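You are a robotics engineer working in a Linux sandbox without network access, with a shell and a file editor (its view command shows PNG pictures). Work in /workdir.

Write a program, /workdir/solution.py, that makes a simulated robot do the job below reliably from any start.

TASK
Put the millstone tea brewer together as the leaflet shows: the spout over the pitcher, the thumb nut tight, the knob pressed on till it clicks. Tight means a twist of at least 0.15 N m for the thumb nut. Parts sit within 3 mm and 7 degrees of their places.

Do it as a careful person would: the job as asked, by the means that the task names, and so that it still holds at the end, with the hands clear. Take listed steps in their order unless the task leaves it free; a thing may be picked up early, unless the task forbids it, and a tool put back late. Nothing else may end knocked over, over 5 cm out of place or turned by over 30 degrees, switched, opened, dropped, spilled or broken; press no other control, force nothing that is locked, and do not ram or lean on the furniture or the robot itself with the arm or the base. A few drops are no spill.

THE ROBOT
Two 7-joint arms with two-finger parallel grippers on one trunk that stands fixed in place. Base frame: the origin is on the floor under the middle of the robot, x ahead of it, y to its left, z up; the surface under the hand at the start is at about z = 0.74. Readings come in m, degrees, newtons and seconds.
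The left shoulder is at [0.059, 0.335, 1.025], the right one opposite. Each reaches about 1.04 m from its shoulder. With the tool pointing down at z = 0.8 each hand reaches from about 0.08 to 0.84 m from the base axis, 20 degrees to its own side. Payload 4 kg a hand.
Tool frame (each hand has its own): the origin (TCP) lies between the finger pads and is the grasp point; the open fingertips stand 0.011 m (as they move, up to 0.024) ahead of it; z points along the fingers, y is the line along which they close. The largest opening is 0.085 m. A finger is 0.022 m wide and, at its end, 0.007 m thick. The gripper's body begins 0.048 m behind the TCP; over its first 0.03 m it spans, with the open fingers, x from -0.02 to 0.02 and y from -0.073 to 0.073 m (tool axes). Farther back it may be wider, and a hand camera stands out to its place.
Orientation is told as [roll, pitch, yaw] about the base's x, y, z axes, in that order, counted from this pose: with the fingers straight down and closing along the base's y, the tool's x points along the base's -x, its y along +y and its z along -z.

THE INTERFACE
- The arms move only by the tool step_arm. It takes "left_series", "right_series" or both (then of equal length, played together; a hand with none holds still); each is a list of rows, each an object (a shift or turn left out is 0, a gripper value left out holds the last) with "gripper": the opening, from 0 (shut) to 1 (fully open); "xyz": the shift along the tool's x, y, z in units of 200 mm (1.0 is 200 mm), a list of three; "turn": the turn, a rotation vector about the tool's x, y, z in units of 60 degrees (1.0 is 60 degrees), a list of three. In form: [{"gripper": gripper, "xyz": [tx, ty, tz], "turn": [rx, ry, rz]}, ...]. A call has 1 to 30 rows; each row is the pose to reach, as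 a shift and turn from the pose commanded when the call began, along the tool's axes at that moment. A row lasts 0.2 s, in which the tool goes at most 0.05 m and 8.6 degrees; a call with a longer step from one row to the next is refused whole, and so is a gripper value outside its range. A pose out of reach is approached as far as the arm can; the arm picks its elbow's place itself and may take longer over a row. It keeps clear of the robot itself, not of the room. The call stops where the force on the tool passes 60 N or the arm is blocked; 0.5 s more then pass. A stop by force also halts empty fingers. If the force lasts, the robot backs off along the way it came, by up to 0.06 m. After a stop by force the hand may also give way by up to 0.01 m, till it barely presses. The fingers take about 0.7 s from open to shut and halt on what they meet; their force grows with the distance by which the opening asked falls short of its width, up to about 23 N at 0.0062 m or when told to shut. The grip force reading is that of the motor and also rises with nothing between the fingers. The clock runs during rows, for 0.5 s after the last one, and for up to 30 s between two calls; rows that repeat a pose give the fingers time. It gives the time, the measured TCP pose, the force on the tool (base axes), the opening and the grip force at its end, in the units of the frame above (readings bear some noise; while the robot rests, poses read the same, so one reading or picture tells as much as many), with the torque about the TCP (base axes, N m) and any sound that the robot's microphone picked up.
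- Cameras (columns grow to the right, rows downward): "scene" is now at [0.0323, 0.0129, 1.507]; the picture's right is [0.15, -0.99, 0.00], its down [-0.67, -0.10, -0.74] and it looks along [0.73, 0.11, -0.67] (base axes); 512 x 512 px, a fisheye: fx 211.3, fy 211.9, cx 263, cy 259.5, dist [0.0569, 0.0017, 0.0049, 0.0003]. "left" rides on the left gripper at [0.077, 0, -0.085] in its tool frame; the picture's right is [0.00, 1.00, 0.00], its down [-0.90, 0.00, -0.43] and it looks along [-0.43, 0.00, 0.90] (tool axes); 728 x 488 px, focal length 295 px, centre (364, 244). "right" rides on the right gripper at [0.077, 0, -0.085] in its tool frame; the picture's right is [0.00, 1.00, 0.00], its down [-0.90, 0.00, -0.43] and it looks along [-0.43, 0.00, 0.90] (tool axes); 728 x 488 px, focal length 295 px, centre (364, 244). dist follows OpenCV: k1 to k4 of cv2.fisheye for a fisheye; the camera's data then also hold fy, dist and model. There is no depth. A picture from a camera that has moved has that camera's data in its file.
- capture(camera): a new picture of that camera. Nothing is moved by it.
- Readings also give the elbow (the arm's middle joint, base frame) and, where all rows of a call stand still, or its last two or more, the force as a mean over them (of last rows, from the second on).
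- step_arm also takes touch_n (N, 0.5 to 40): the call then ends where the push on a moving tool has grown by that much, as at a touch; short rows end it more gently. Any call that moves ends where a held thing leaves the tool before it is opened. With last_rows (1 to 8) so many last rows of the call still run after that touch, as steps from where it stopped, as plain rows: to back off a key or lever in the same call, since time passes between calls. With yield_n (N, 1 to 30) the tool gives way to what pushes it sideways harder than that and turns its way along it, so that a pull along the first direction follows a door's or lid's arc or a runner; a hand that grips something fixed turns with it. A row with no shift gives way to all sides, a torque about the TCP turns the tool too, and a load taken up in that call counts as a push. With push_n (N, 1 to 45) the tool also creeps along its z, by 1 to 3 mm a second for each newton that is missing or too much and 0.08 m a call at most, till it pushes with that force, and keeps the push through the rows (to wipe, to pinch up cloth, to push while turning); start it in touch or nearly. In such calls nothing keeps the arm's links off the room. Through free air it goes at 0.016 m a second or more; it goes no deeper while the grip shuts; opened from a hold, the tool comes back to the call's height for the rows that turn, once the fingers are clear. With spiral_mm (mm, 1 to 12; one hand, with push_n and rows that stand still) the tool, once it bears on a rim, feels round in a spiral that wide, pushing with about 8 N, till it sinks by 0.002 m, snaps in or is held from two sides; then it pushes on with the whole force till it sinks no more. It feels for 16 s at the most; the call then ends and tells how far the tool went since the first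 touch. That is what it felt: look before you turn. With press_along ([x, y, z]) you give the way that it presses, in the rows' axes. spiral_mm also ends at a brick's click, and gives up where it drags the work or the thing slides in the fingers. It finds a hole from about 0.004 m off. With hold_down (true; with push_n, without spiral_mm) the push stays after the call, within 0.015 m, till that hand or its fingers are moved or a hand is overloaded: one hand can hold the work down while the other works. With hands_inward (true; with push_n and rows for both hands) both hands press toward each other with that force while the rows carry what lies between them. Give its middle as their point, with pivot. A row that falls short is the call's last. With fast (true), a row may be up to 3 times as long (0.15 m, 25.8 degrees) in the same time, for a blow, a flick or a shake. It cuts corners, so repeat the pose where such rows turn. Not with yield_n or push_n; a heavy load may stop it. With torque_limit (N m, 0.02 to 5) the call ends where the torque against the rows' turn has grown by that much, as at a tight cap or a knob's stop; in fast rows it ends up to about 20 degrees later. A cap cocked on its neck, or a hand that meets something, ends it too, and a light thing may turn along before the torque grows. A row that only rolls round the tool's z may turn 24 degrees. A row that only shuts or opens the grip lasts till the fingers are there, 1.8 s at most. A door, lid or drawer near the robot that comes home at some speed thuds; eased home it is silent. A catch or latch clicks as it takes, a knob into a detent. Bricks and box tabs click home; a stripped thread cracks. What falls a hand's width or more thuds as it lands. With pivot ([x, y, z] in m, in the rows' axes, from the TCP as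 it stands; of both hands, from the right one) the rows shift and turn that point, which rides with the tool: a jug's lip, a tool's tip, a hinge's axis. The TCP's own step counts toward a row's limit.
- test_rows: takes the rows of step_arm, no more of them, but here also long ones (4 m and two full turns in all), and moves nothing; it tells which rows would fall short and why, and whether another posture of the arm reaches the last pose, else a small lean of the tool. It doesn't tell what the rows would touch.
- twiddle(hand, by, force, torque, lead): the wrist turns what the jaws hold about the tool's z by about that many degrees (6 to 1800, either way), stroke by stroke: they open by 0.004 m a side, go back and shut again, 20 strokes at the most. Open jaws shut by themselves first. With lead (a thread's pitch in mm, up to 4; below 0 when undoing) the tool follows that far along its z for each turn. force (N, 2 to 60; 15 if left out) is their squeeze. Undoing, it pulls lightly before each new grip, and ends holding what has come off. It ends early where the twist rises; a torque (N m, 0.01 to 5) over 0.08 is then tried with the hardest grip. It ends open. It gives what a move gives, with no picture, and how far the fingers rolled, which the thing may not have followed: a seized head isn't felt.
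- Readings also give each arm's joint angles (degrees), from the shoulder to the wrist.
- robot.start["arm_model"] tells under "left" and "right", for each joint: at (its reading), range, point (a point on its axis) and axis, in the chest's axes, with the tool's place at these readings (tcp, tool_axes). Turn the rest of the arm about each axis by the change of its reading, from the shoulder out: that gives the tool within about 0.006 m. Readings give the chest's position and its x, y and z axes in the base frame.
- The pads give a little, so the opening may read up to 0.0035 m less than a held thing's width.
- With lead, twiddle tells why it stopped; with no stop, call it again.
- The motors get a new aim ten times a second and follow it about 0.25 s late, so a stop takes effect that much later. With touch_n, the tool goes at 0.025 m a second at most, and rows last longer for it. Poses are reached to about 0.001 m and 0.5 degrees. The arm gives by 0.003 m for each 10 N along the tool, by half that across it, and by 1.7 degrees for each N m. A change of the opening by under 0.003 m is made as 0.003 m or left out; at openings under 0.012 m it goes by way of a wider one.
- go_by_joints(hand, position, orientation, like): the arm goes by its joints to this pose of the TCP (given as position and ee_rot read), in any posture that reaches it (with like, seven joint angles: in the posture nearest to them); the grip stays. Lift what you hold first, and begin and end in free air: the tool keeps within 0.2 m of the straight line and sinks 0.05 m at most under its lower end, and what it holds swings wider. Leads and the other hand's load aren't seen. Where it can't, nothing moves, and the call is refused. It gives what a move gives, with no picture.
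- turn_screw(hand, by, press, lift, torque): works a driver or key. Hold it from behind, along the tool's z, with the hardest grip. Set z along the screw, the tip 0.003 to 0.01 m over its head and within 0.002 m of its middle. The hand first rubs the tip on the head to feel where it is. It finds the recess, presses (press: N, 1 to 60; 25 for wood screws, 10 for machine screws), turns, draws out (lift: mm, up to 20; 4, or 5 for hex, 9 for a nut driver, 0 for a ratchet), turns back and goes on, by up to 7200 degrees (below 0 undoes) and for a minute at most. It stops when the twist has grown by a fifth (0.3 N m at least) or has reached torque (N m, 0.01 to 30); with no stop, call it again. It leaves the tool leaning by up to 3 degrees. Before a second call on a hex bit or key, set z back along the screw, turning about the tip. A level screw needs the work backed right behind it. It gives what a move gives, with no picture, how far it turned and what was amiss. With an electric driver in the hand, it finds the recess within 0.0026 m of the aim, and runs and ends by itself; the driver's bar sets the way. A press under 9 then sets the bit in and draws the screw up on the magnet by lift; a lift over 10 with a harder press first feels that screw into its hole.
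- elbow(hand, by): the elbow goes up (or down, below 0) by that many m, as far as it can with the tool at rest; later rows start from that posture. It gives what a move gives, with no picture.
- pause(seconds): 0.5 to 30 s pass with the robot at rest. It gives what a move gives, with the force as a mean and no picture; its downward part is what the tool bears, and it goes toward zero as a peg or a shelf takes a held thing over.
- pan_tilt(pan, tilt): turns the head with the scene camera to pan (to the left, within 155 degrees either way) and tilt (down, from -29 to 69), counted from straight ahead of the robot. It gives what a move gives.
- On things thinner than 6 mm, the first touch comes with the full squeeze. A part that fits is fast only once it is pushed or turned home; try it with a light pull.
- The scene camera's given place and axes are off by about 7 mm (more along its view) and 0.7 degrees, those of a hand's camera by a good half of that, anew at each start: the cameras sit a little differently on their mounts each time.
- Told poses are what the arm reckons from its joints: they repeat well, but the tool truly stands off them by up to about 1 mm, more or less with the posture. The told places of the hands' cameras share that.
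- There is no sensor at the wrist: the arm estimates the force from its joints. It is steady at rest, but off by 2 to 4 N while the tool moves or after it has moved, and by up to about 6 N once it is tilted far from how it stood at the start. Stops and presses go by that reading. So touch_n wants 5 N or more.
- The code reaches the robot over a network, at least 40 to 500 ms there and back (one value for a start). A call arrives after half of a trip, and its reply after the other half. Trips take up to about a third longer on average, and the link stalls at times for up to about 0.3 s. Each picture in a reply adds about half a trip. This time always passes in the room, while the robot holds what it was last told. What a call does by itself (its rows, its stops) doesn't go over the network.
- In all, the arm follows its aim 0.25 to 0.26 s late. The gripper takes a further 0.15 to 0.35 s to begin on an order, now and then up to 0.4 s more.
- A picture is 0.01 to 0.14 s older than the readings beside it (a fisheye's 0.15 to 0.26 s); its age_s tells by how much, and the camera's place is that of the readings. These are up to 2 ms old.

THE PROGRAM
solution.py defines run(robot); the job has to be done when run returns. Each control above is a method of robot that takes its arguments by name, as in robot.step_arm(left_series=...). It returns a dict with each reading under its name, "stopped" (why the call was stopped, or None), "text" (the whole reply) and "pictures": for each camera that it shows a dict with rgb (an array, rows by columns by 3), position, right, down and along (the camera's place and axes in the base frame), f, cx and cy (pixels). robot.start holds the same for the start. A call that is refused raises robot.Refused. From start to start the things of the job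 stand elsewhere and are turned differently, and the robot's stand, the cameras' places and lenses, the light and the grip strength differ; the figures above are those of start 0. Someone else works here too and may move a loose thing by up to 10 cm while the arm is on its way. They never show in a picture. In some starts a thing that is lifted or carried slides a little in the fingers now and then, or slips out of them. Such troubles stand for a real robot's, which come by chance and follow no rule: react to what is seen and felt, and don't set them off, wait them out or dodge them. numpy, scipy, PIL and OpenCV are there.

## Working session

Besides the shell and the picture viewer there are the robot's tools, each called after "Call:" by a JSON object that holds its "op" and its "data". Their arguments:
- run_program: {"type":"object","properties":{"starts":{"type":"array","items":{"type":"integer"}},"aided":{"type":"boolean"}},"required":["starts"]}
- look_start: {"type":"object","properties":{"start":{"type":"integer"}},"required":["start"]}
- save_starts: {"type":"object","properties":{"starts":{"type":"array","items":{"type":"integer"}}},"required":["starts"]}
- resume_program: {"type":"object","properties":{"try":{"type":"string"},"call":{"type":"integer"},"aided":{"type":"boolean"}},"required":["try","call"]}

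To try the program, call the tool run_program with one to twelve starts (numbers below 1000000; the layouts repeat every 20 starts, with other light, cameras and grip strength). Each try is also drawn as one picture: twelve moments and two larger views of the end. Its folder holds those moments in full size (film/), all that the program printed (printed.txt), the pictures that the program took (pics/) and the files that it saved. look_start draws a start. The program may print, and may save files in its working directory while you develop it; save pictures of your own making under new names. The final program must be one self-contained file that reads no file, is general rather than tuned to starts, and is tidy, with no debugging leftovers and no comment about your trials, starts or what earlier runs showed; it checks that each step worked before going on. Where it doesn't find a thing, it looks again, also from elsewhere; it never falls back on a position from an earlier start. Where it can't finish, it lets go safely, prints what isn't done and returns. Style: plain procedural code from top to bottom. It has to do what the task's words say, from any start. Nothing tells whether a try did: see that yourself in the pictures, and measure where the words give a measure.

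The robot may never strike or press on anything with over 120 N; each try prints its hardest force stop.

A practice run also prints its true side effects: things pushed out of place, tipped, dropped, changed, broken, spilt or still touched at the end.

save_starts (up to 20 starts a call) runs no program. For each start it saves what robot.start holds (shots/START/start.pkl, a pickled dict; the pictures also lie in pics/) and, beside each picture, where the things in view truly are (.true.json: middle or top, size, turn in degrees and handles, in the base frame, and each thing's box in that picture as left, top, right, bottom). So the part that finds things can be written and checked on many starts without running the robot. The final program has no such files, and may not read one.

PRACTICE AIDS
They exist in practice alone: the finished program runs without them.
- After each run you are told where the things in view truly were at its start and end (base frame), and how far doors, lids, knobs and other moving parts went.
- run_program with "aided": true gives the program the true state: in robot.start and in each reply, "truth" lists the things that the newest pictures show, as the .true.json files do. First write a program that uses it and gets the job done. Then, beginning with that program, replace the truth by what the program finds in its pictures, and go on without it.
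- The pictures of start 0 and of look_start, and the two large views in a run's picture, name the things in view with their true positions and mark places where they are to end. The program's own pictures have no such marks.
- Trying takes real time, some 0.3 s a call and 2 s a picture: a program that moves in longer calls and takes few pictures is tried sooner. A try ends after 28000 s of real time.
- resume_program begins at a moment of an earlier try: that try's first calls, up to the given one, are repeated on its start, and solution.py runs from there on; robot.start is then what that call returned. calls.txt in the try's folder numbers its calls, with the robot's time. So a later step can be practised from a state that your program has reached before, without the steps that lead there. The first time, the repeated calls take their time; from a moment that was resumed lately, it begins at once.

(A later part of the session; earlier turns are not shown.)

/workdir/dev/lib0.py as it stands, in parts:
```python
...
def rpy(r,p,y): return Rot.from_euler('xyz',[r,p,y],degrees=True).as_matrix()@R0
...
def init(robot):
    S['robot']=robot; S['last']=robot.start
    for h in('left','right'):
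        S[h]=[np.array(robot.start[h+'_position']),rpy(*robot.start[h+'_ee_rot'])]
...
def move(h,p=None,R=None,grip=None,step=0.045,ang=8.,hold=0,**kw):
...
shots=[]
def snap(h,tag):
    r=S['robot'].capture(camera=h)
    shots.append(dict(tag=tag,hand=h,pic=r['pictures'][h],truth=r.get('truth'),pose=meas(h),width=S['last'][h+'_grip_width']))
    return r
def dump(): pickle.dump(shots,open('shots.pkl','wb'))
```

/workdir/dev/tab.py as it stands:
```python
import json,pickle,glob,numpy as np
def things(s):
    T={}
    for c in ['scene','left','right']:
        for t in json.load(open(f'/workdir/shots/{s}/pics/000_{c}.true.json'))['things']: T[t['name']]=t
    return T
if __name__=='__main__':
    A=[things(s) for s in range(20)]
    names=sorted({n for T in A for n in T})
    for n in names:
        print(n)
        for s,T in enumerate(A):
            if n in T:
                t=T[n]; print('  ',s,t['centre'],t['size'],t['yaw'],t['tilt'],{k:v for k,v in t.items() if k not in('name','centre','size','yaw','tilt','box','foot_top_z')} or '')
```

View /workdir/pics/leaf.png

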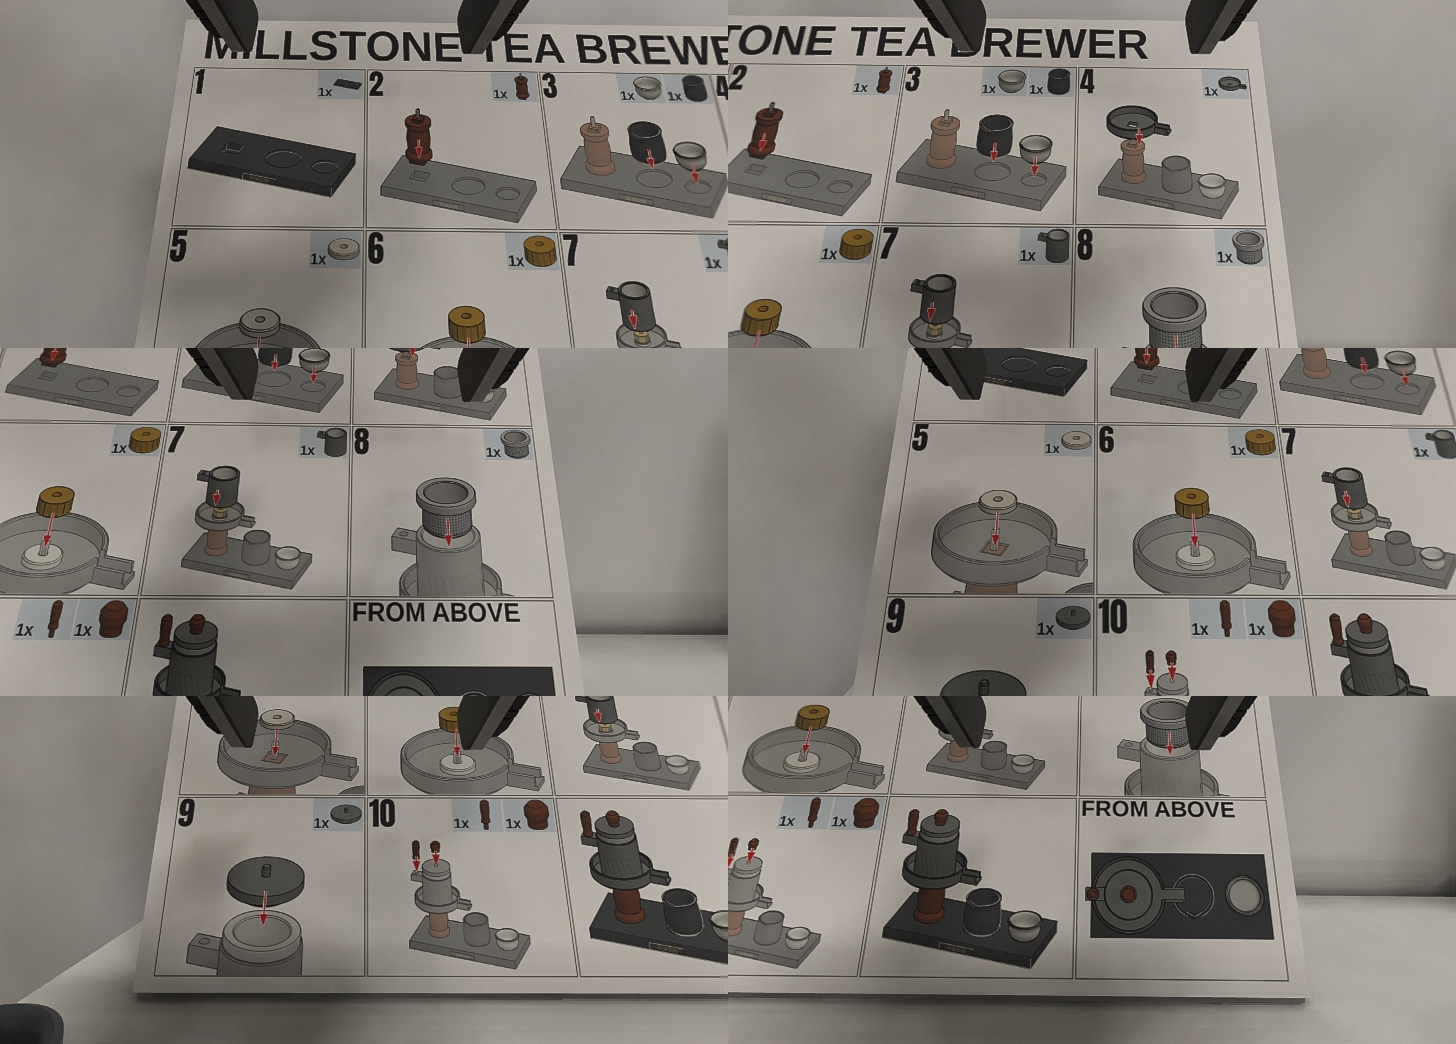

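View /workdir/pics/parts.png

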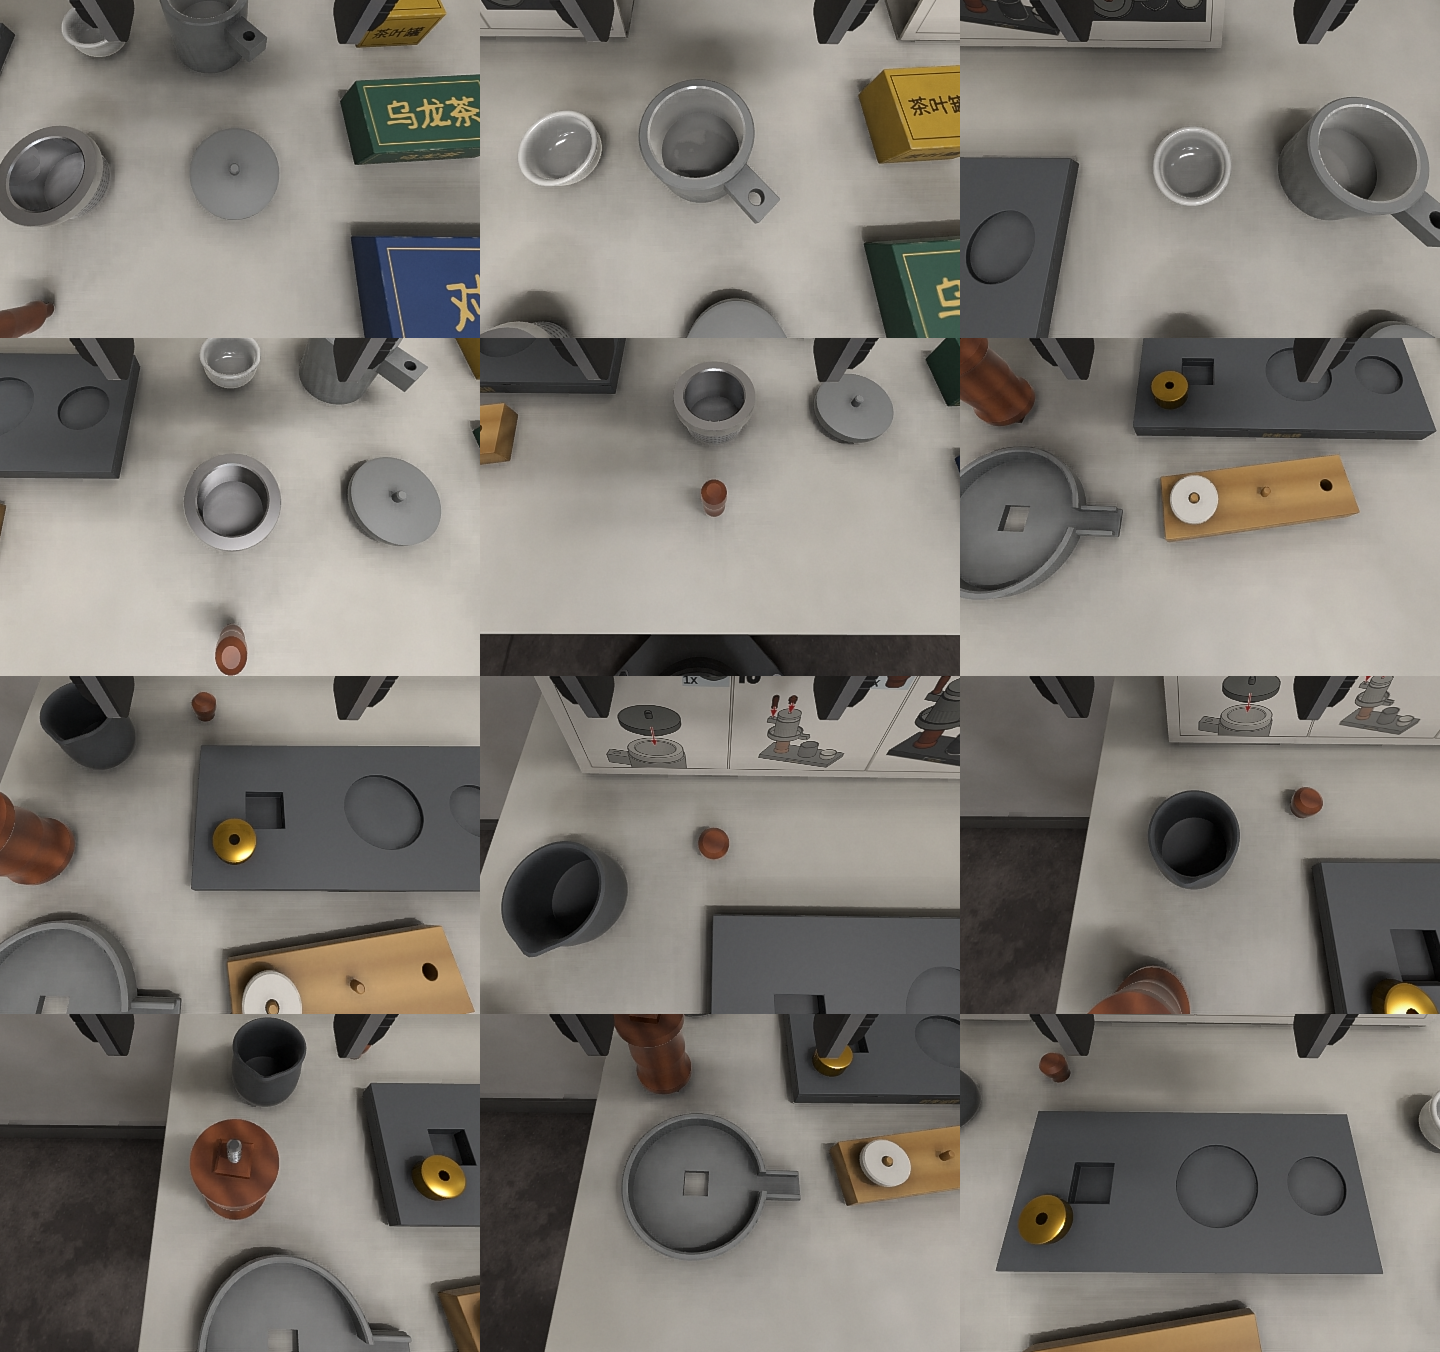

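View /workdir/pics/side.png

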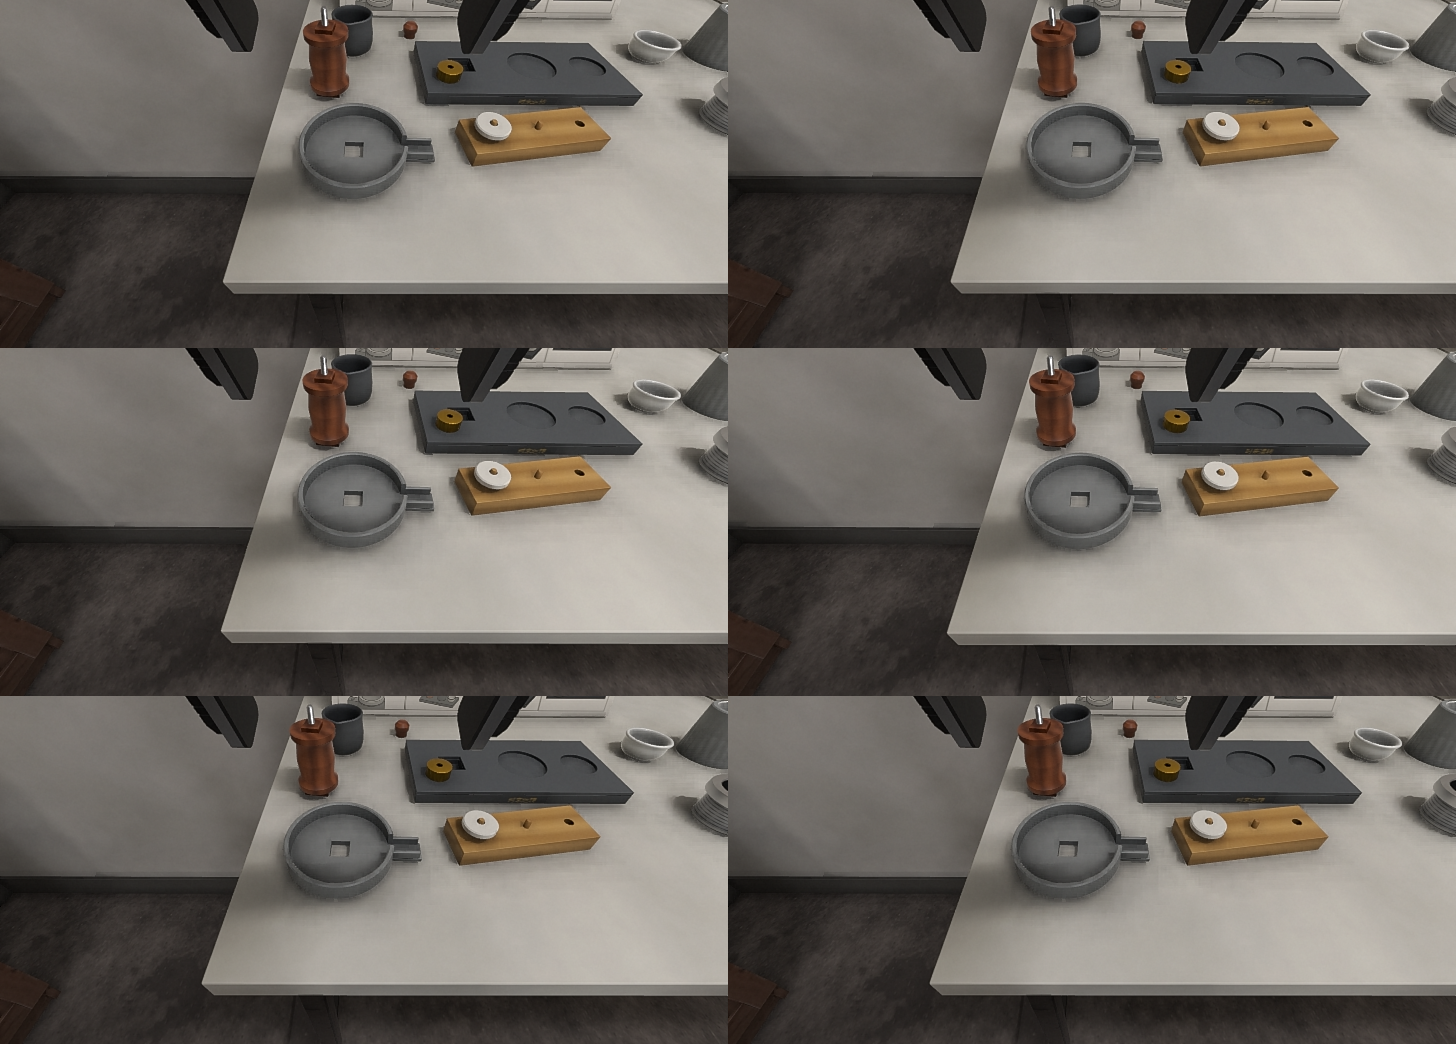

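```bash
cd /workdir; python3 - <<'E'
import cv2,numpy as np,pickle
sh=pickle.load(open('runs/006_start17/shots.pkl','rb'))
ims=[s['pic']['rgb'][::-1,::-1,::-1] for s in sh]
a=cv2.resize(ims[5][240:430,140:570],None,fx=3,fy=3,interpolation=cv2.INTER_CUBIC)
a=(255*(a/255.)**0.6).astype(np.uint8)
cv2.imwrite('pics/z.png',a)
import sys; sys.path.insert(0,'dev')
from tab import *
for s in range(20):
    d=pickle.load(open(f'shots/{s}/start.pkl','rb'))
    T=things(s); b=T['brewer base']; a=np.radians(b['yaw']); u=np.array([np.cos(a),np.sin(a)]); c=np.array(b['centre'][:2])
    L=np.array([0.06,0.33]);Rr=np.array([0.06,-0.33])
    out=[]
    for n,o in [('brewer pillar',-.065),('brewer pitcher',.02),('brewer cup',.08),('spouted mill bed',-.065),('nylon washer',-.065),('thumb nut',-.065),('millstone bowl',-.065),('infuser basket',-.065),('millstone lid',-.065),('lid knob',-.065),('crank handle',-.107)]:
        if n not in T: continue
        p=np.array(T[n]['centre'][:2]); q=c+u*o
        l=max(np.linalg.norm(p-L),np.linalg.norm(q-L)); r=max(np.linalg.norm(p-Rr),np.linalg.norm(q-Rr))
        if l>0.64: out.append(f'{n.split()[-1]} {l:.2f}/{r:.2f}')
    p=np.array(T['thumb nut']['centre'][:2])-c
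    print(s,[(d['pictures'][k]['f'],d['pictures'][k]['cx']) for k in ('left','right','scene')],out, np.round([p@u,p@[-u[1],u[0]]],3) if T['thumb nut']['centre'][2]>.75 else '')
E
cat dev/lib0.py > solution.py; cat >> solution.py <<'E'
def tip(w): return 0.011+np.sqrt(0.05715**2-(w/2-0.0049)**2)-0.0435
def short(r,h): 
    print(r['stopped'],[r[h+k] for k in('_position','_ee_rot','_wrist_force','_grip_width','_grip_force')],[l for l in r['text'].split('\n') if not l.startswith(('left_','right_','chest','head','clock'))])
def run(robot):
    init(robot)
    T={t['name']:t for t in robot.start['truth']}
    r=move('right',[0.3,-0.45,1.1])
    for h,sg,c in (('left',1,[0.5,0.1]),('right',-1,[0.5,0.0])):
        for yaw,dx,dy,z,ro,pi in [(0,0,0.1,1.0,0,0),(0,0.0,-0.1,0.92,0,0),(0,0.08,0.05,0.92,0,-25),(45,0,0,0.95,15,0),(90,0,0,0.9,0,0),(90,0,0,1.0,-15,0),(135,0,0,0.95,0,0),(180,-0.03,0,0.92,0,0),(180,0.03,0,1.0,0,35),(270,0,0,0.95,0,0),(135,0,0,1.05,0,0),(0,0,0,1.05,0,0)]:
            r=move(h,[c[0]+dx,c[1]+dy,z],rpy(ro,pi,sg*yaw),hold=2); short(r,h); snap(h,'cal')
        move(h,[0.3,sg*0.45,1.1],rpy(0,0,sg*45))
    for w in (0.085,0.06,0.03,0.0):
        move('left',[0.35,0.08,0.80],rpy(0,0,0),grip=w/0.085,hold=3)
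        r=move('left',[0.35,0.08,0.74],step=0.002,touch_n=6); short(r,'left'); print(tip(w))
    move('left',[0.35,0.08,0.9],rpy(0,0,0))
    dump()
E
```

```text
0 [(295.0, 364.0), (295.0, 364.0), (211.3, 263.0)] ['bowl 0.65/0.72'] [ 0.028 -0.034]
1 [(295.0, 364.0), (295.0, 364.0), (211.3, 263.0)] ['cup 0.65/0.71', 'bowl 0.73/0.70', 'basket 0.79/0.59', 'lid 0.80/0.68'] 
2 [(295.0, 364.0), (295.0, 364.0), (211.3, 263.0)] [] 
3 [(295.0, 364.0), (295.0, 364.0), (211.3, 263.0)] [] 
4 [(295.0, 364.0), (295.0, 364.0), (211.3, 263.0)] ['bowl 0.64/0.75'] 
5 [(295.0, 364.0), (295.0, 364.0), (211.3, 263.0)] [] [ 0.04  -0.049]
6 [(295.0, 364.0), (295.0, 364.0), (211.3, 263.0)] ['cup 0.66/0.55', 'bowl 0.72/0.58', 'knob 0.67/0.58'] 
7 [(295.0, 364.0), (295.0, 364.0), (211.3, 263.0)] [] 
8 [(295.0, 364.0), (295.0, 364.0), (211.3, 263.0)] ['bowl 0.65/0.62'] 
9 [(295.0, 364.0), (295.0, 364.0), (211.3, 263.0)] [] 
10 [(295.0, 364.0), (295.0, 364.0), (211.3, 263.0)] ['pillar 0.65/0.72', 'cup 0.74/0.61', 'bowl 0.75/0.64', 'lid 0.69/0.64', 'handle 0.71/0.67'] 
11 [(295.0, 364.0), (295.0, 364.0), (211.3, 263.0)] ['knob 0.65/0.63'] [ 0.019 -0.006]
12 [(295.0, 364.0), (295.0, 364.0), (211.3, 263.0)] ['cup 0.70/0.54', 'bowl 0.67/0.54', 'basket 0.67/0.54'] [-0.039 -0.034]
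13 [(295.0, 364.0), (295.0, 364.0), (211.3, 263.0)] [] 
14 [(295.0, 364.0), (295.0, 364.0), (211.3, 263.0)] ['cup 0.68/0.44', 'lid 0.70/0.53'] 
15 [(295.0, 364.0), (295.0, 364.0), (211.3, 263.0)] [] 
16 [(295.0, 364.0), (295.0, 364.0), (211.3, 263.0)] [] [-0.028 -0.016]
17 [(295.0, 364.0), (295.0, 364.0), (211.3, 263.0)] ['bowl 0.67/0.71'] [-0.084 -0.023]
18 [(295.0, 364.0), (295.0, 364.0), (211.3, 263.0)] [] 
19 [(295.0, 364.0), (295.0, 364.0), (211.3, 263.0)] ['bowl 0.65/0.72'] [-0.005  0.018]
```

Call:
{"op": "run_program", "data": {"starts": [17], "aided": true}}

```text
start 17: the program ran to its end; ended at 112 s after 60 calls; force stops 0; side effects: none; picture: runs/007_start17/film.png
truly, at the start (base frame, m): brewer base middle [0.515, 0.155, 0.749], turned -90.0 degrees; brewer pillar middle [0.489, 0.366, 0.788], turned 82.0 degrees; brewer pitcher middle [0.575, 0.344, 0.764], turned 171.0 degrees; brewer cup middle [0.56, -0.033, 0.754], turned 95.0 degrees; spouted mill bed middle [0.402, 0.326, 0.75], turned -92.0 degrees; nylon washer middle [0.411, 0.22, 0.768], turned 98.0 degrees; millstone bowl middle [0.551, -0.13, 0.771], turned -136.0 degrees; crank handle middle [0.372, -0.037, 0.766], turned 174.0 degrees; infuser basket middle [0.443, -0.037, 0.758], turned 81.0 degrees; millstone lid middle [0.449, -0.144, 0.752], turned -176.0 degrees; thumb nut middle [0.492, 0.239, 0.764], turned 163.0 degrees; lid knob middle [0.607, 0.265, 0.75], turned -50.0 degrees; oolong packet middle [0.485, -0.27, 0.757], turned -86.0 degrees; boxed caddy middle [0.585, -0.27, 0.76], turned -86.0 degrees; boxed cup pair middle [0.385, -0.27, 0.759], turned -90.0 degrees; brewer leaflet middle [0.725, 0.155, 0.886], turned -90.0 degrees
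truly, at the end (base frame, m): brewer base middle [0.515, 0.155, 0.749], turned -90.0 degrees; brewer pillar middle [0.489, 0.366, 0.788], turned 82.0 degrees; brewer pitcher middle [0.575, 0.344, 0.764], turned 171.0 degrees; brewer cup middle [0.56, -0.033, 0.754], turned 95.0 degrees; spouted mill bed middle [0.402, 0.326, 0.75], turned -92.0 degrees; nylon washer middle [0.411, 0.22, 0.768], turned 98.0 degrees; millstone bowl middle [0.551, -0.13, 0.771], turned -136.0 degrees; crank handle middle [0.372, -0.037, 0.766], turned 174.0 degrees; infuser basket middle [0.443, -0.037, 0.758], turned 81.0 degrees; millstone lid middle [0.449, -0.144, 0.752], turned -176.0 degrees; thumb nut middle [0.492, 0.239, 0.764], turned 163.0 degrees; lid knob middle [0.607, 0.265, 0.75], turned -50.0 degrees; parts holder middle [0.417, 0.178, 0.757], turned -82.0 degrees; shipping carton left bottom flap middle [0.405, -0.445, 0.748], turned to 0.0 degrees (shut 90.0, open 0.0); shipping carton front bottom flap middle [0.401, -0.475, 0.742], turned to 0.0 degrees (shut 90.0, open 0.0); brewer leaflet middle [0.725, 0.155, 0.886], turned -90.0 degrees
truly, parts that move: shipping carton left bottom flap turns from 90 (shut) to 0 (open) degrees: 0 at the start, 0 to 0 on the way, 0 at the end; shipping carton front bottom flap turns from 90 (shut) to 0 (open) degrees: 0 at the start, 0 to 0 on the way, 0 at the end; shipping carton left wall turns from 90 (shut) to 0 (open) degrees: 2 at the start, 2 to 2 on the way, 2 at the end
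, 0.0851, 0.0] ["right joints allow a turn about the tool's z of: [180.0, -270.0]"]
None [[0.4999, 0.0002, 0.9502], [0.0, 0.0, 90.3], [1.7, 0.1, -0.2], 0.0851, 0.2] ["right joints allow a turn about the tool's z of: [80.0, -340.0]"]
None [[0.5002, -0.0001, 1.0499], [-0.3, -0.1, -135.2], [1.3, -1.4, -1.3], 0.0851, 0.0] ["right joints allow a turn about the tool's z of: [190.0, -190.0]"]
None [[0.5, -0.0002, 1.0496], [-0.4, 0.0, 0.1], [0.5, -0.4, -2.3], 0.0851, 0.1] ["right joints allow a turn about the tool's z of: [330.0, -60.0]"]
stopped in row 27 (left hand): the force on the tool changed by as much as was asked; the commanded pose now lies on the row's line, as far along as the tool got [[0.3514, 0.0791, 0.7509], [0.2, 0.0, 0.3], [-0.8, -2.0, 4.3], 0.0851, 0.0] ["left joints allow a turn about the tool's z of: [100.0, -360.0]", "stopped in row 27 (left hand): the force on the tool changed by as much as was asked; the commanded pose now lies on the row's line, as far along as the tool got"]
0.010539081077550902
stopped in row 22 (left hand): the force on the tool changed by as much as was asked; the commanded pose now lies on the row's line, as far along as the tool got [[0.3503, 0.0802, 0.7588], [0.0, 0.1, -0.1], [0.9, 1.3, 3.2], 0.0605, 0.1] ["left joints allow a turn about the tool's z of: [100.0, -360.0]", "stopped in row 22 (left hand): the force on the tool changed by as much as was asked; the commanded pose now lies on the row's line, as far along as the tool got"]
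0.018843086194735126
stopped in row 20 (left hand): the force on the tool changed by as much as was asked; the commanded pose now lies on the row's line, as far along as the tool got [[0.3496, 0.0807, 0.7633], [0.0, 0.0, -0.1], [1.4, 1.0, 2.5], 0.0304, 0.1] ["left joints allow a turn about the tool's z of: [100.0, -360.0]", "stopped in row 20 (left hand): the force on the tool changed by as much as was asked; the commanded pose now lies on the row's line, as far along as the tool got"]
0.02375044444268863
stopped in row 21 (left hand): the force on the tool changed by as much as was asked; the commanded pose now lies on the row's line, as far along as the tool got [[0.3502, 0.0798, 0.7639], [0.0, 0.0, -0.1], [0.5, -0.7, 1.5], 0.0, 17.6] ["left joints allow a turn about the tool's z of: [100.0, -360.0]", "stopped in row 21 (left hand): the force on the tool changed by as much as was asked; the commanded pose now lies on the row's line, as far along as the tool got"]
0.024439551280283203
```

View /workdir/pics/z.png

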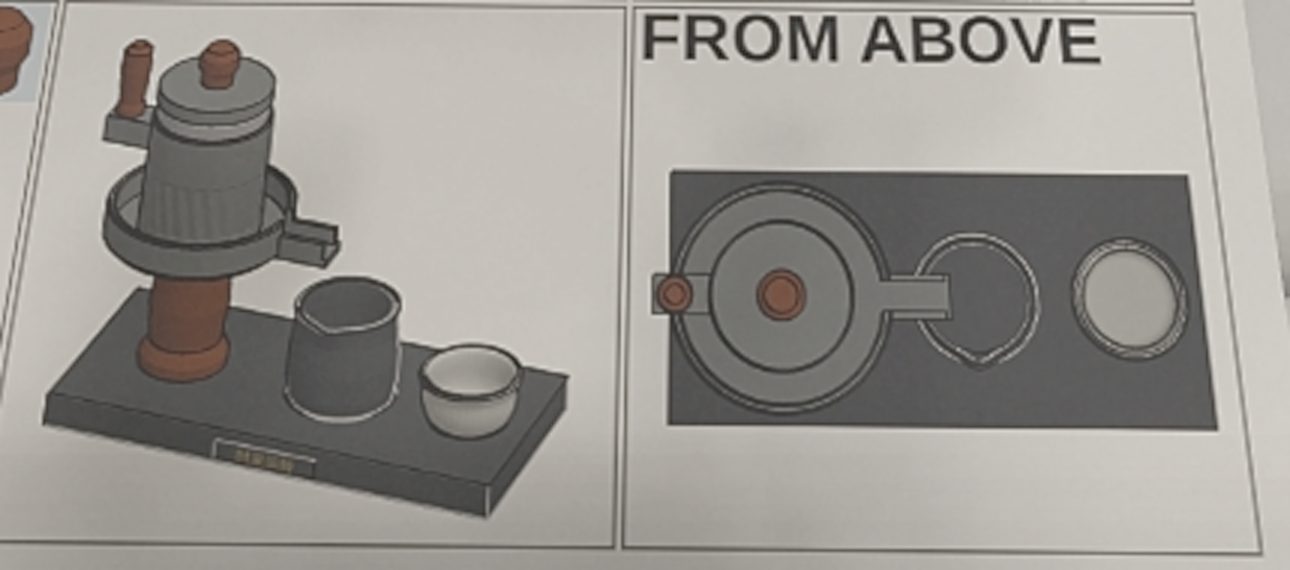

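```bash
cd /workdir; cat > dev/ba.py <<'E'
import pickle,cv2,numpy as np,sys
from scipy.spatial.transform import Rotation as Rot
from scipy.optimize import least_squares
sh=pickle.load(open(sys.argv[1],'rb'))
sift=cv2.SIFT_create(contrastThreshold=0.02)
for h in('left','right'):
    V=[s for s in sh if s['hand']==h]
    F=[]
    for s in V:
        p=s['pic']; C=np.array([p['right'],p['down'],p['along']]).T
        tp,tR=s['pose']
        print(np.round(tR.T@(p['position']-tp)*1000,1),np.round(Rot.from_matrix(tR.T@C).as_euler('zyx',degrees=True),2),p['age_s'])
        g=cv2.cvtColor(p['rgb'],cv2.COLOR_RGB2GRAY)
        dark=np.zeros_like(g); 
        k,d=sift.detectAndCompute(g,None)
        F.append((np.array([q.pt for q in k])-0.25,d,C,np.array(p['position'])))
    M=[]
    for i in range(len(F)):
        for j in range(i):
            for a,b in cv2.BFMatcher().knnMatch(F[i][1],F[j][1],k=2):
                if a.distance<0.7*b.distance and np.linalg.norm(F[i][0][a.queryIdx]-F[j][0][a.trainIdx])>5: M.append((i,j,*F[i][0][a.queryIdx],*F[j][0][a.trainIdx]))
    M=np.array(M); I=M[:,0].astype(int);J=M[:,1].astype(int)
    Cs=np.array([f[2] for f in F]);Ps=np.array([f[3] for f in F])
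    def res(x):
        dR=Rot.from_rotvec(x[3:6],degrees=True).as_matrix(); P=Ps+Cs@(x[:3]/1000); C=Cs@dR
        def ray(uv,K):
            n=(uv-[364+x[7],244+x[8]])/(295+x[6]); n=n*(1+x[9]*(n**2).sum(1))[:,None]
            d=np.einsum('nij,nj->ni',C[K],np.c_[n,np.ones(len(n))]); return d/np.linalg.norm(d,axis=1)[:,None]
        a=ray(M[:,2:4],I);b=ray(M[:,4:6],J);t=P[I]-P[J]
        return 295*(np.cross(a,b)*t).sum(1)/np.sqrt((np.cross(a,t)**2).sum(1)+(np.cross(b,t)**2).sum(1))
    for free,x0 in ((6,[0,0,0,0]),(6,[0,-.5,-.5,0]),(10,[])):
        f=lambda y:res(np.r_[y,x0])
        r=least_squares(f,np.zeros(free),loss='cauchy',f_scale=2); r=least_squares(f,r.x,loss='cauchy',f_scale=.4)
        sd=np.sqrt(np.diag(np.linalg.inv(r.jac.T@r.jac)))*.3
        print(h,len(M),np.round(r.x,3),np.round(sd,3),np.median(abs(r.fun)),np.median(abs(res(np.zeros(10)))),r.cost)
E
python3 dev/ba.py runs/007_start17/shots.pkl; head -24 runs/007_start17/printed.txt | sed "s/joints allow a turn about the tool's z of//"
```

```text
[ 76.6  -0.2 -84.6] [ 9.002e+01 -2.557e+01 -3.000e-02] 0.109
[ 77.   -0.4 -84.3] [ 9.001e+01 -2.555e+01 -4.000e-02] 0.128
[ 76.4   0.1 -84.6] [ 9.004e+01 -2.555e+01 -5.000e-02] 0.134
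[ 76.8  -0.5 -84.5] [ 9.006e+01 -2.552e+01  5.000e-02] 0.121
[ 76.7  -0.7 -84.3] [ 9.007e+01 -2.554e+01  4.000e-02] 0.131
[ 77.   -0.3 -84.3] [ 90.   -25.5    0.09] 0.129
[ 76.9   0.3 -84.2] [ 90.06 -25.46   0.13] 0.11
[ 76.9   0.2 -84.3] [ 9.005e+01 -2.541e+01  6.000e-02] 0.116
[ 76.8  -0.1 -84.1] [ 9.005e+01 -2.542e+01  3.000e-02] 0.133
[ 76.8   0.1 -84.2] [ 9.010e+01 -2.547e+01 -1.000e-02] 0.136
[ 76.9  -0.3 -84.2] [ 9.005e+01 -2.553e+01  9.000e-02] 0.108
[ 76.8  -0.  -84.3] [ 9.006e+01 -2.556e+01  3.000e-02] 0.114
left 3339 [-1.904 -0.254 -4.313 -0.237 -0.284 -0.563] [0.051 0.082 0.077 0.011 0.009 0.011] 0.425049202914029 3.9956484368461753 1003.6168017409176
left 3339 [-2.242 -0.486 -4.265 -0.187 -0.307 -0.547] [0.054 0.082 0.077 0.011 0.009 0.011] 0.40361649801308064 3.9956484368461753 1000.2734694779326
left 3339 [-2.368 -0.642 -3.554 -0.109 -0.313 -0.532 -0.886 -0.656 -1.061  0.   ] [0.06  0.102 0.216 0.019 0.011 0.012 0.186 0.076 0.136 0.   ] 0.3969841064892947 3.9956484368461753 998.8953342687093
[ 77.6  -0.1 -83.2] [ 9.002e+01 -2.552e+01 -5.000e-02] 0.121
[ 77.2  -0.1 -83.3] [ 9.003e+01 -2.550e+01 -5.000e-02] 0.127
[ 77.8   0.1 -83.9] [ 9.005e+01 -2.549e+01  2.000e-02] 0.116
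[ 77.2  -0.6 -83.5] [ 8.998e+01 -2.547e+01 -2.000e-02] 0.113
[ 76.6  -0.7 -83.4] [ 9.003e+01 -2.545e+01 -6.000e-02] 0.113
[ 76.9  -0.  -83. ] [ 9.006e+01 -2.546e+01  3.000e-02] 0.132
[ 76.7  -0.3 -83.4] [ 9.001e+01 -2.540e+01  1.000e-02] 0.132
[ 76.3  -0.1 -83.5] [ 8.997e+01 -2.549e+01 -2.000e-02] 0.125
[ 75.6  -0.2 -83.7] [ 9.009e+01 -2.548e+01  3.000e-02] 0.134
[ 77.1   0.5 -83.2] [ 8.998e+01 -2.555e+01  6.000e-02] 0.134
[ 76.6  -0.6 -82.9] [ 9.000e+01 -2.546e+01 -3.000e-02] 0.124
[ 77.4   0.1 -83.4] [ 9.011e+01 -2.552e+01 -6.000e-02] 0.129
right 4964 [ 1.104e+00 -3.170e-01  2.811e+00 -6.000e-03  8.700e-02  1.000e-03] [0.044 0.067 0.072 0.01  0.007 0.01 ] 0.5290931920552802 1.7427611677031094 1659.4312739309084
right 4964 [ 0.844 -0.536  2.75   0.046  0.058  0.013] [0.043 0.064 0.072 0.01  0.007 0.01 ] 0.5355870510398295 1.7427611677031094 1657.3733367793195
right 4964 [ 0.878 -0.574  2.331  0.021  0.059  0.009  0.54  -0.45  -0.399 -0.   ] [0.055 0.062 0.097 0.017 0.008 0.01  0.125 0.068 0.107 0.   ] 0.5281251258274826 1.7427611677031094 1656.6482537663737
None [[0.5, 0.1998, 1.0], [0.0, 0.0, 0.0], [-0.4, -0.9, 2.6], 0.0851, 0.0] ["left : [70.0, -350.0]"]
None [[0.5002, 0.0003, 0.9201], [0.0, 0.0, 0.0], [0.6, -2.5, 0.4], 0.0851, 0.0] ["left : [70.0, -350.0]"]
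None [[0.5791, 0.15, 0.92], [0.1, -24.9, 0.0], [0.2, 1.3, 1.6], 0.0851, 0.0] ["left : [70.0, -360.0]"]
None [[0.5004, 0.1001, 0.9504], [14.9, -0.1, 44.8], [1.2, -0.4, 1.8], 0.0851, 0.0] ["left : [110.0, -320.0]"]
None [[0.5, 0.0996, 0.8997], [-0.1, 0.2, 90.2], [0.1, -0.7, -0.2], 0.0851, 0.0] ["left : [160.0, -290.0]"]
None [[0.5003, 0.1001, 0.9997], [-14.9, -0.2, 89.7], [1.9, -2.0, 2.2], 0.0851, 0.1] ["left : [170.0, -290.0]"]
None [[0.5005, 0.0999, 0.9501], [0.0, 0.0, 135.3], [0.4, -1.0, 1.9], 0.0851, 0.0] ["left : [210.0, -240.0]"]
None [[0.4699, 0.0996, 0.9204], [0.1, -0.2, 179.9], [2.0, -0.3, 0.3], 0.0851, 0.1] ["left : [260.0, -200.0]"]
None [[0.5295, 0.1004, 0.9997], [-0.3, 35.2, 179.8], [0.7, -0.7, 1.7], 0.0851, 0.1] ["left : [260.0, -200.0]"]
None [[0.5003, 0.0995, 0.9501], [-0.2, -0.2, -89.9], [1.5, 0.1, 0.6], 0.0851, 0.1] ["left : [340.0, -110.0]"]
None [[0.4991, 0.0999, 1.0502], [-0.4, 0.2, 135.2], [0.7, -1.4, -0.6], 0.0851, 0.1] ["left : [200.0, -200.0]"]
None [[0.5009, 0.1002, 1.0501], [-0.3, 0.1, -0.2], [-0.1, 0.7, 1.0], 0.0851, 0.1] ["left : [70.0, -340.0]"]
None [[0.4992, 0.0988, 1.0003], [0.0, 0.0, 0.0], [-0.1, 0.1, 0.1], 0.0851, 0.0] ["right : [320.0, -60.0]"]
None [[0.4999, -0.0997, 0.9205], [0.0, 0.0, 0.0], [-0.6, 0.4, 0.0], 0.0851, 0.1] ["right : [360.0, -70.0]"]
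None [[0.58, 0.0499, 0.9199], [0.0, -24.8, 0.2], [0.7, -1.0, -1.2], 0.0851, 0.1] ["right : [350.0, -80.0]"]
None [[0.4994, 0.0003, 0.9495], [15.1, -0.2, -45.3], [0.6, -0.6, -0.4], 0.0851, 0.0] ["right : [320.0, -120.0]"]
None [[0.5, 0.0004, 0.9002], [0.0, 0.3, -89.9], [1.1, -1.1, -1.3], 0.0851, 0.0] ["right : [270.0, -160.0]"]
None [[0.5004, 0.0002, 0.9999], [-14.9, -0.3, -90.0], [0.2, -1.3, -2.2], 0.0851, 0.0] ["right : [240.0, -140.0]"]
None [[0.5, -0.0003, 0.9506], [-0.2, 0.1, -134.9], [0.0, 0.2, -2.0], 0.0851, 0.1] ["right : [220.0, -200.0]"]
None [[0.4707, 0.0001, 0.9193], [-0.1, -0.2, 179.9], [-0.7, 0.5, -1.7], 0.0851, 0.1] ["right : [180.0, -260.0]"]
None [[0.529, 0.0, 1.0006], [0.3, 35.2, 180.0], [0.0, -1.1, -0.7], 0.0851, 0.0] ["right : [180.0, -270.0]"]
None [[0.4999, 0.0002, 0.9502], [0.0, 0.0, 90.3], [1.7, 0.1, -0.2], 0.0851, 0.2] ["right : [80.0, -340.0]"]
None [[0.5002, -0.0001, 1.0499], [-0.3, -0.1, -135.2], [1.3, -1.4, -1.3], 0.0851, 0.0] ["right : [190.0, -190.0]"]
None [[0.5, -0.0002, 1.0496], [-0.4, 0.0, 0.1], [0.5, -0.4, -2.3], 0.0851, 0.1] ["right : [330.0, -60.0]"]
```

```bash
cd /workdir; python3 - <<'E'
s=open('dev/ba.py').read()
s=s.replace("        print(np.round(tR.T","        0 and print(np.round(tR.T")
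s=s[:s.index("    for free,x0")]+'''
    f=lambda y:res(np.r_[y,0,-.5,-.5,0])
    r=least_squares(f,np.zeros(6),loss='cauchy',f_scale=2); r=least_squares(f,r.x,loss='cauchy',f_scale=.4)
    k=abs(r.fun)<2; M=M[k];I=I[k];J=J[k]; print(h,np.round(r.x,2),k.sum(),np.median(abs(r.fun[k])))
    C0,P0=Cs.copy(),Ps.copy()
    CM=Rot.from_euler('zyx',[90,-25.5,0],degrees=True).as_matrix()
    Cs=np.array([s['pose'][1]@CM for s in V]);Ps=np.array([s['pose'][0]+s['pose'][1]@[.077,0,-.0845] for s in V])
    r2=least_squares(f,r.x,loss='cauchy',f_scale=.4); print(' tool pose',np.round(r2.x,2),np.median(abs(r2.fun)))
    def g(y):
        global Cs,Ps
        z=y[6:].reshape(-1,6); Ps=P0+z[:,:3]/1000; Cs=Rot.from_rotvec(z[:,3:],degrees=True).as_matrix()@C0
        return np.r_[f(y[:6]),(z/[.7,.7,.7,.1,.1,.1]).ravel()*.3]
    r=least_squares(g,np.r_[r.x,np.zeros(6*len(V))],loss='soft_l1',f_scale=.4)
    print(np.round(r.x[:6],2),np.median(abs(r.fun)))
    np.set_printoptions(suppress=True,linewidth=200)
    print(np.round(np.c_[r.x[6:].reshape(-1,6),[1000*(s['pose'][0]+s['pose'][1]@[.077,0,-.0845]-s['pic']['position']) for s in V]],2))
'''
open('dev/ba2.py','w').write(s)
E
python3 dev/ba2.py runs/007_start17/shots.pkl; python3 - <<'E'
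import pickle,numpy as np,sys
sys.path.insert(0,'/workdir/dev')
from lib0 import *
for s in range(0,20,2):
    d=pickle.load(open(f'/workdir/shots/{s+1}/start.pkl','rb'))
    print(s+1,[np.round(1000*rpy(*d[h+'_ee_rot']).T@(d['pictures'][h]['position']-d[h+'_position']),1) for h in('left','right')])
E
```

```text
left [-2.24 -0.49 -4.27 -0.19 -0.31 -0.55] 2076 0.17147925920930002
 tool pose [-1.99 -0.32 -3.66 -0.19 -0.39 -0.49] 0.18071819147538093
[-1.97 -0.73 -4.16 -0.23 -0.41 -0.28] 0.13035769996550967
[[-0.46  0.16 -0.49 -0.02 -0.13  0.01 -0.4   0.2  -0.1 ]
 [ 0.33  0.35  0.07  0.04  0.14 -0.03 -0.    0.4   0.2 ]
 [-0.01 -0.6  -0.49 -0.06 -0.07  0.01 -0.52 -0.15 -0.37]
 [ 0.81  0.18  0.36  0.04  0.14  0.05 -0.53  0.23  0.12]
 [-0.56  0.32 -0.15 -0.08 -0.05 -0.03 -0.68 -0.3   0.17]
 [ 0.9  -0.05  0.57 -0.03  0.2   0.02 -0.33  0.03  0.09]
 [ 0.08  0.34 -0.25  0.01 -0.02 -0.01  0.33  0.14  0.3 ]
 [ 0.19  0.35  0.09  0.07  0.02  0.02  0.09  0.21  0.23]
 [-0.2  -0.59  0.29 -0.01  0.01 -0.01 -0.09 -0.09  0.43]
 [-0.06 -0.24 -0.19  0.05 -0.02  0.   -0.14  0.19  0.33]
 [-0.18 -0.62  0.58  0.06  0.   -0.04 -0.09 -0.27  0.27]
 [-0.59  0.2  -0.32 -0.04 -0.06 -0.01 -0.15  0.01  0.23]]
right [ 0.84 -0.54  2.75  0.05  0.06  0.01] 2877 0.15598490592965142
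 tool pose [ 0.54 -0.48  2.82  0.06  0.09  0.04] 0.1903862152490836
[ 0.82 -0.6   2.56  0.01  0.06  0.05] 0.12926286140780285
[[-0.37 -0.11 -0.06  0.   -0.08  0.01  0.6   0.1   1.3 ]
 [ 0.12 -0.05  0.38  0.04  0.08  0.03  0.2   0.1   1.2 ]
 [ 0.06 -0.06  0.28 -0.01 -0.    0.    0.46 -0.07  0.91]
 [-0.29 -0.02 -0.23  0.02 -0.09  0.01  0.39  0.05  1.11]
 [ 0.29  0.02  0.02  0.07 -0.   -0.03  0.67  0.36  1.1 ]
 [-0.06 -0.05  0.24 -0.02  0.01 -0.03  0.43  0.13  1.45]
 [ 0.23 -0.12 -0.24  0.03  0.01 -0.01  0.46  0.03  1.13]
 [ 0.03 -0.17 -0.57 -0.01  0.08 -0.04  0.69 -0.08  1.03]
 [-0.02  0.08  0.03 -0.01 -0.03  0.04  0.71 -0.16  1.43]
 [-0.09  0.54  0.11 -0.04 -0.04 -0.04  0.5   0.1   1.3 ]
 [ 0.1   0.09  0.14 -0.03  0.04  0.01  0.75 -0.15  1.56]
 [-0.01 -0.09 -0.15 -0.02  0.03  0.05  0.4  -0.04  1.1 ]]
1 [array([ 76.9,  -0.3, -84.4]), array([ 76.8,  -0.5, -83.3])]
3 [array([ 76.9,  -0.1, -84.5]), array([ 76. ,  -0.4, -82.9])]
5 [array([ 76.9,  -0.2, -84.5]), array([ 76.9,   0.3, -83.6])]
7 [array([ 76.9,  -0.1, -84.7]), array([ 76.9,   0.5, -83.6])]
9 [array([ 76.9,   0. , -84.5]), array([ 77.2,  -0.3, -83.4])]
11 [array([ 77. ,   0.1, -84.3]), array([ 76.3,  -0.6, -83.4])]
13 [array([ 77. ,   0. , -84.1]), array([ 76.2,   0. , -82.9])]
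15 [array([ 76.7,  -0.1, -84.3]), array([ 77.2,  -0.1, -83.9])]
17 [array([ 76.8,  -0.1, -84.4]), array([ 77.3,   0. , -83.5])]
19 [array([ 77.1,  -0.1, -84.4]), array([ 76.9,   0.2, -83.7])]
```

```bash
cd /workdir; cat >> dev/lib0.py <<'E'
def tip(w): return 0.011+np.sqrt(0.05715**2-(w/2-0.0049)**2)-0.0435
def short(r,h,tag=''): 
    print(tag,[r[h+k] for k in('_position','_ee_rot','_wrist_force','_wrist_torque','_grip_width','_grip_force')],[l for l in r['text'].split('\n') if not l.startswith(('left_','right_','chest','head','clock','left joints','right joints'))])
def axis(T,n):
    t=T[n]; a=np.radians(t['yaw']); c=np.array(t['centre'][:2]); u=np.array([np.cos(a),np.sin(a)])
    return c-u*{'spouted mill bed':0.0125,'millstone bowl':0.0115}.get(n,0)
E
cat dev/lib0.py > solution.py; cat >> solution.py <<'E'
def run(robot):
    init(robot)
    T={t['name']:t for t in robot.start['truth']}
    P=np.array([0.40,0.12,1.0])
    r=move('right',[0.45,-0.2,1.05],rpy(45,0,0))
    r=move('right',P+[0.077,-0.045,0],rpy(90,0,0),grip=0.1); short(r,'right')
    h='left'
    for n,w,zt,yaw in [('brewer pillar',.042,.055,0),('brewer pitcher',.05,.03,0),('brewer cup',.048,.015,90),('spouted mill bed',.004,.008,0),('nylon washer',.029,.025,90),('thumb nut',.026,.021,90),('millstone bowl',.06,.045,45),('infuser basket',.057,.027,90),('millstone lid',.058,.006,90),('lid knob',.02,.009,0),('crank handle',.015,.033,0)]:
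        c=axis(T,n); 
        if 'bed' in n: c=c+[0,0.0435]
        op=min(1,(w+.018)/.085); z=.74+zt+tip(w)
        move(h,[*c,0.92],rpy(0,0,yaw),grip=op)
        move(h,[*c,z+.03],rpy(0,0,yaw)); move(h,[*c,z],rpy(0,0,yaw),step=.01,hold=2); r=robot.pause(seconds=1); f0=r['left_wrist_force']
        r=move(h,grip=0); short(r,h,n)
        r=move(h,[*c,.95],rpy(0,0,yaw),hold=3); short(r,h,str(f0)); snap(h,n+' held')
        dz=z-T[n]['centre'][2]
        Q=P+[0,0,dz]
        move(h,Q+[0,.08,0],rpy(0,0,135))
        r=move(h,Q+[0,0,0],rpy(0,0,180),hold=2); snap('right',n+' side')
        move(h,Q+[0,.05,0.02],rpy(0,0,180))
        r=move(h,Q+[0,0.02,0.0],rpy(60,0,180),hold=2); snap('right',n+' under'); short(r,h)
        move(h,Q+[0,.08,0],rpy(0,0,135))
        move(h,[*c,.95],rpy(0,0,yaw)); move(h,[*c,z+.02],rpy(0,0,yaw)); move(h,[*c,z],rpy(0,0,yaw),step=.004,touch_n=6)
        move(h,grip=op); move(h,[*c,.92])
    dump()
E
```

```text
(no output)
```

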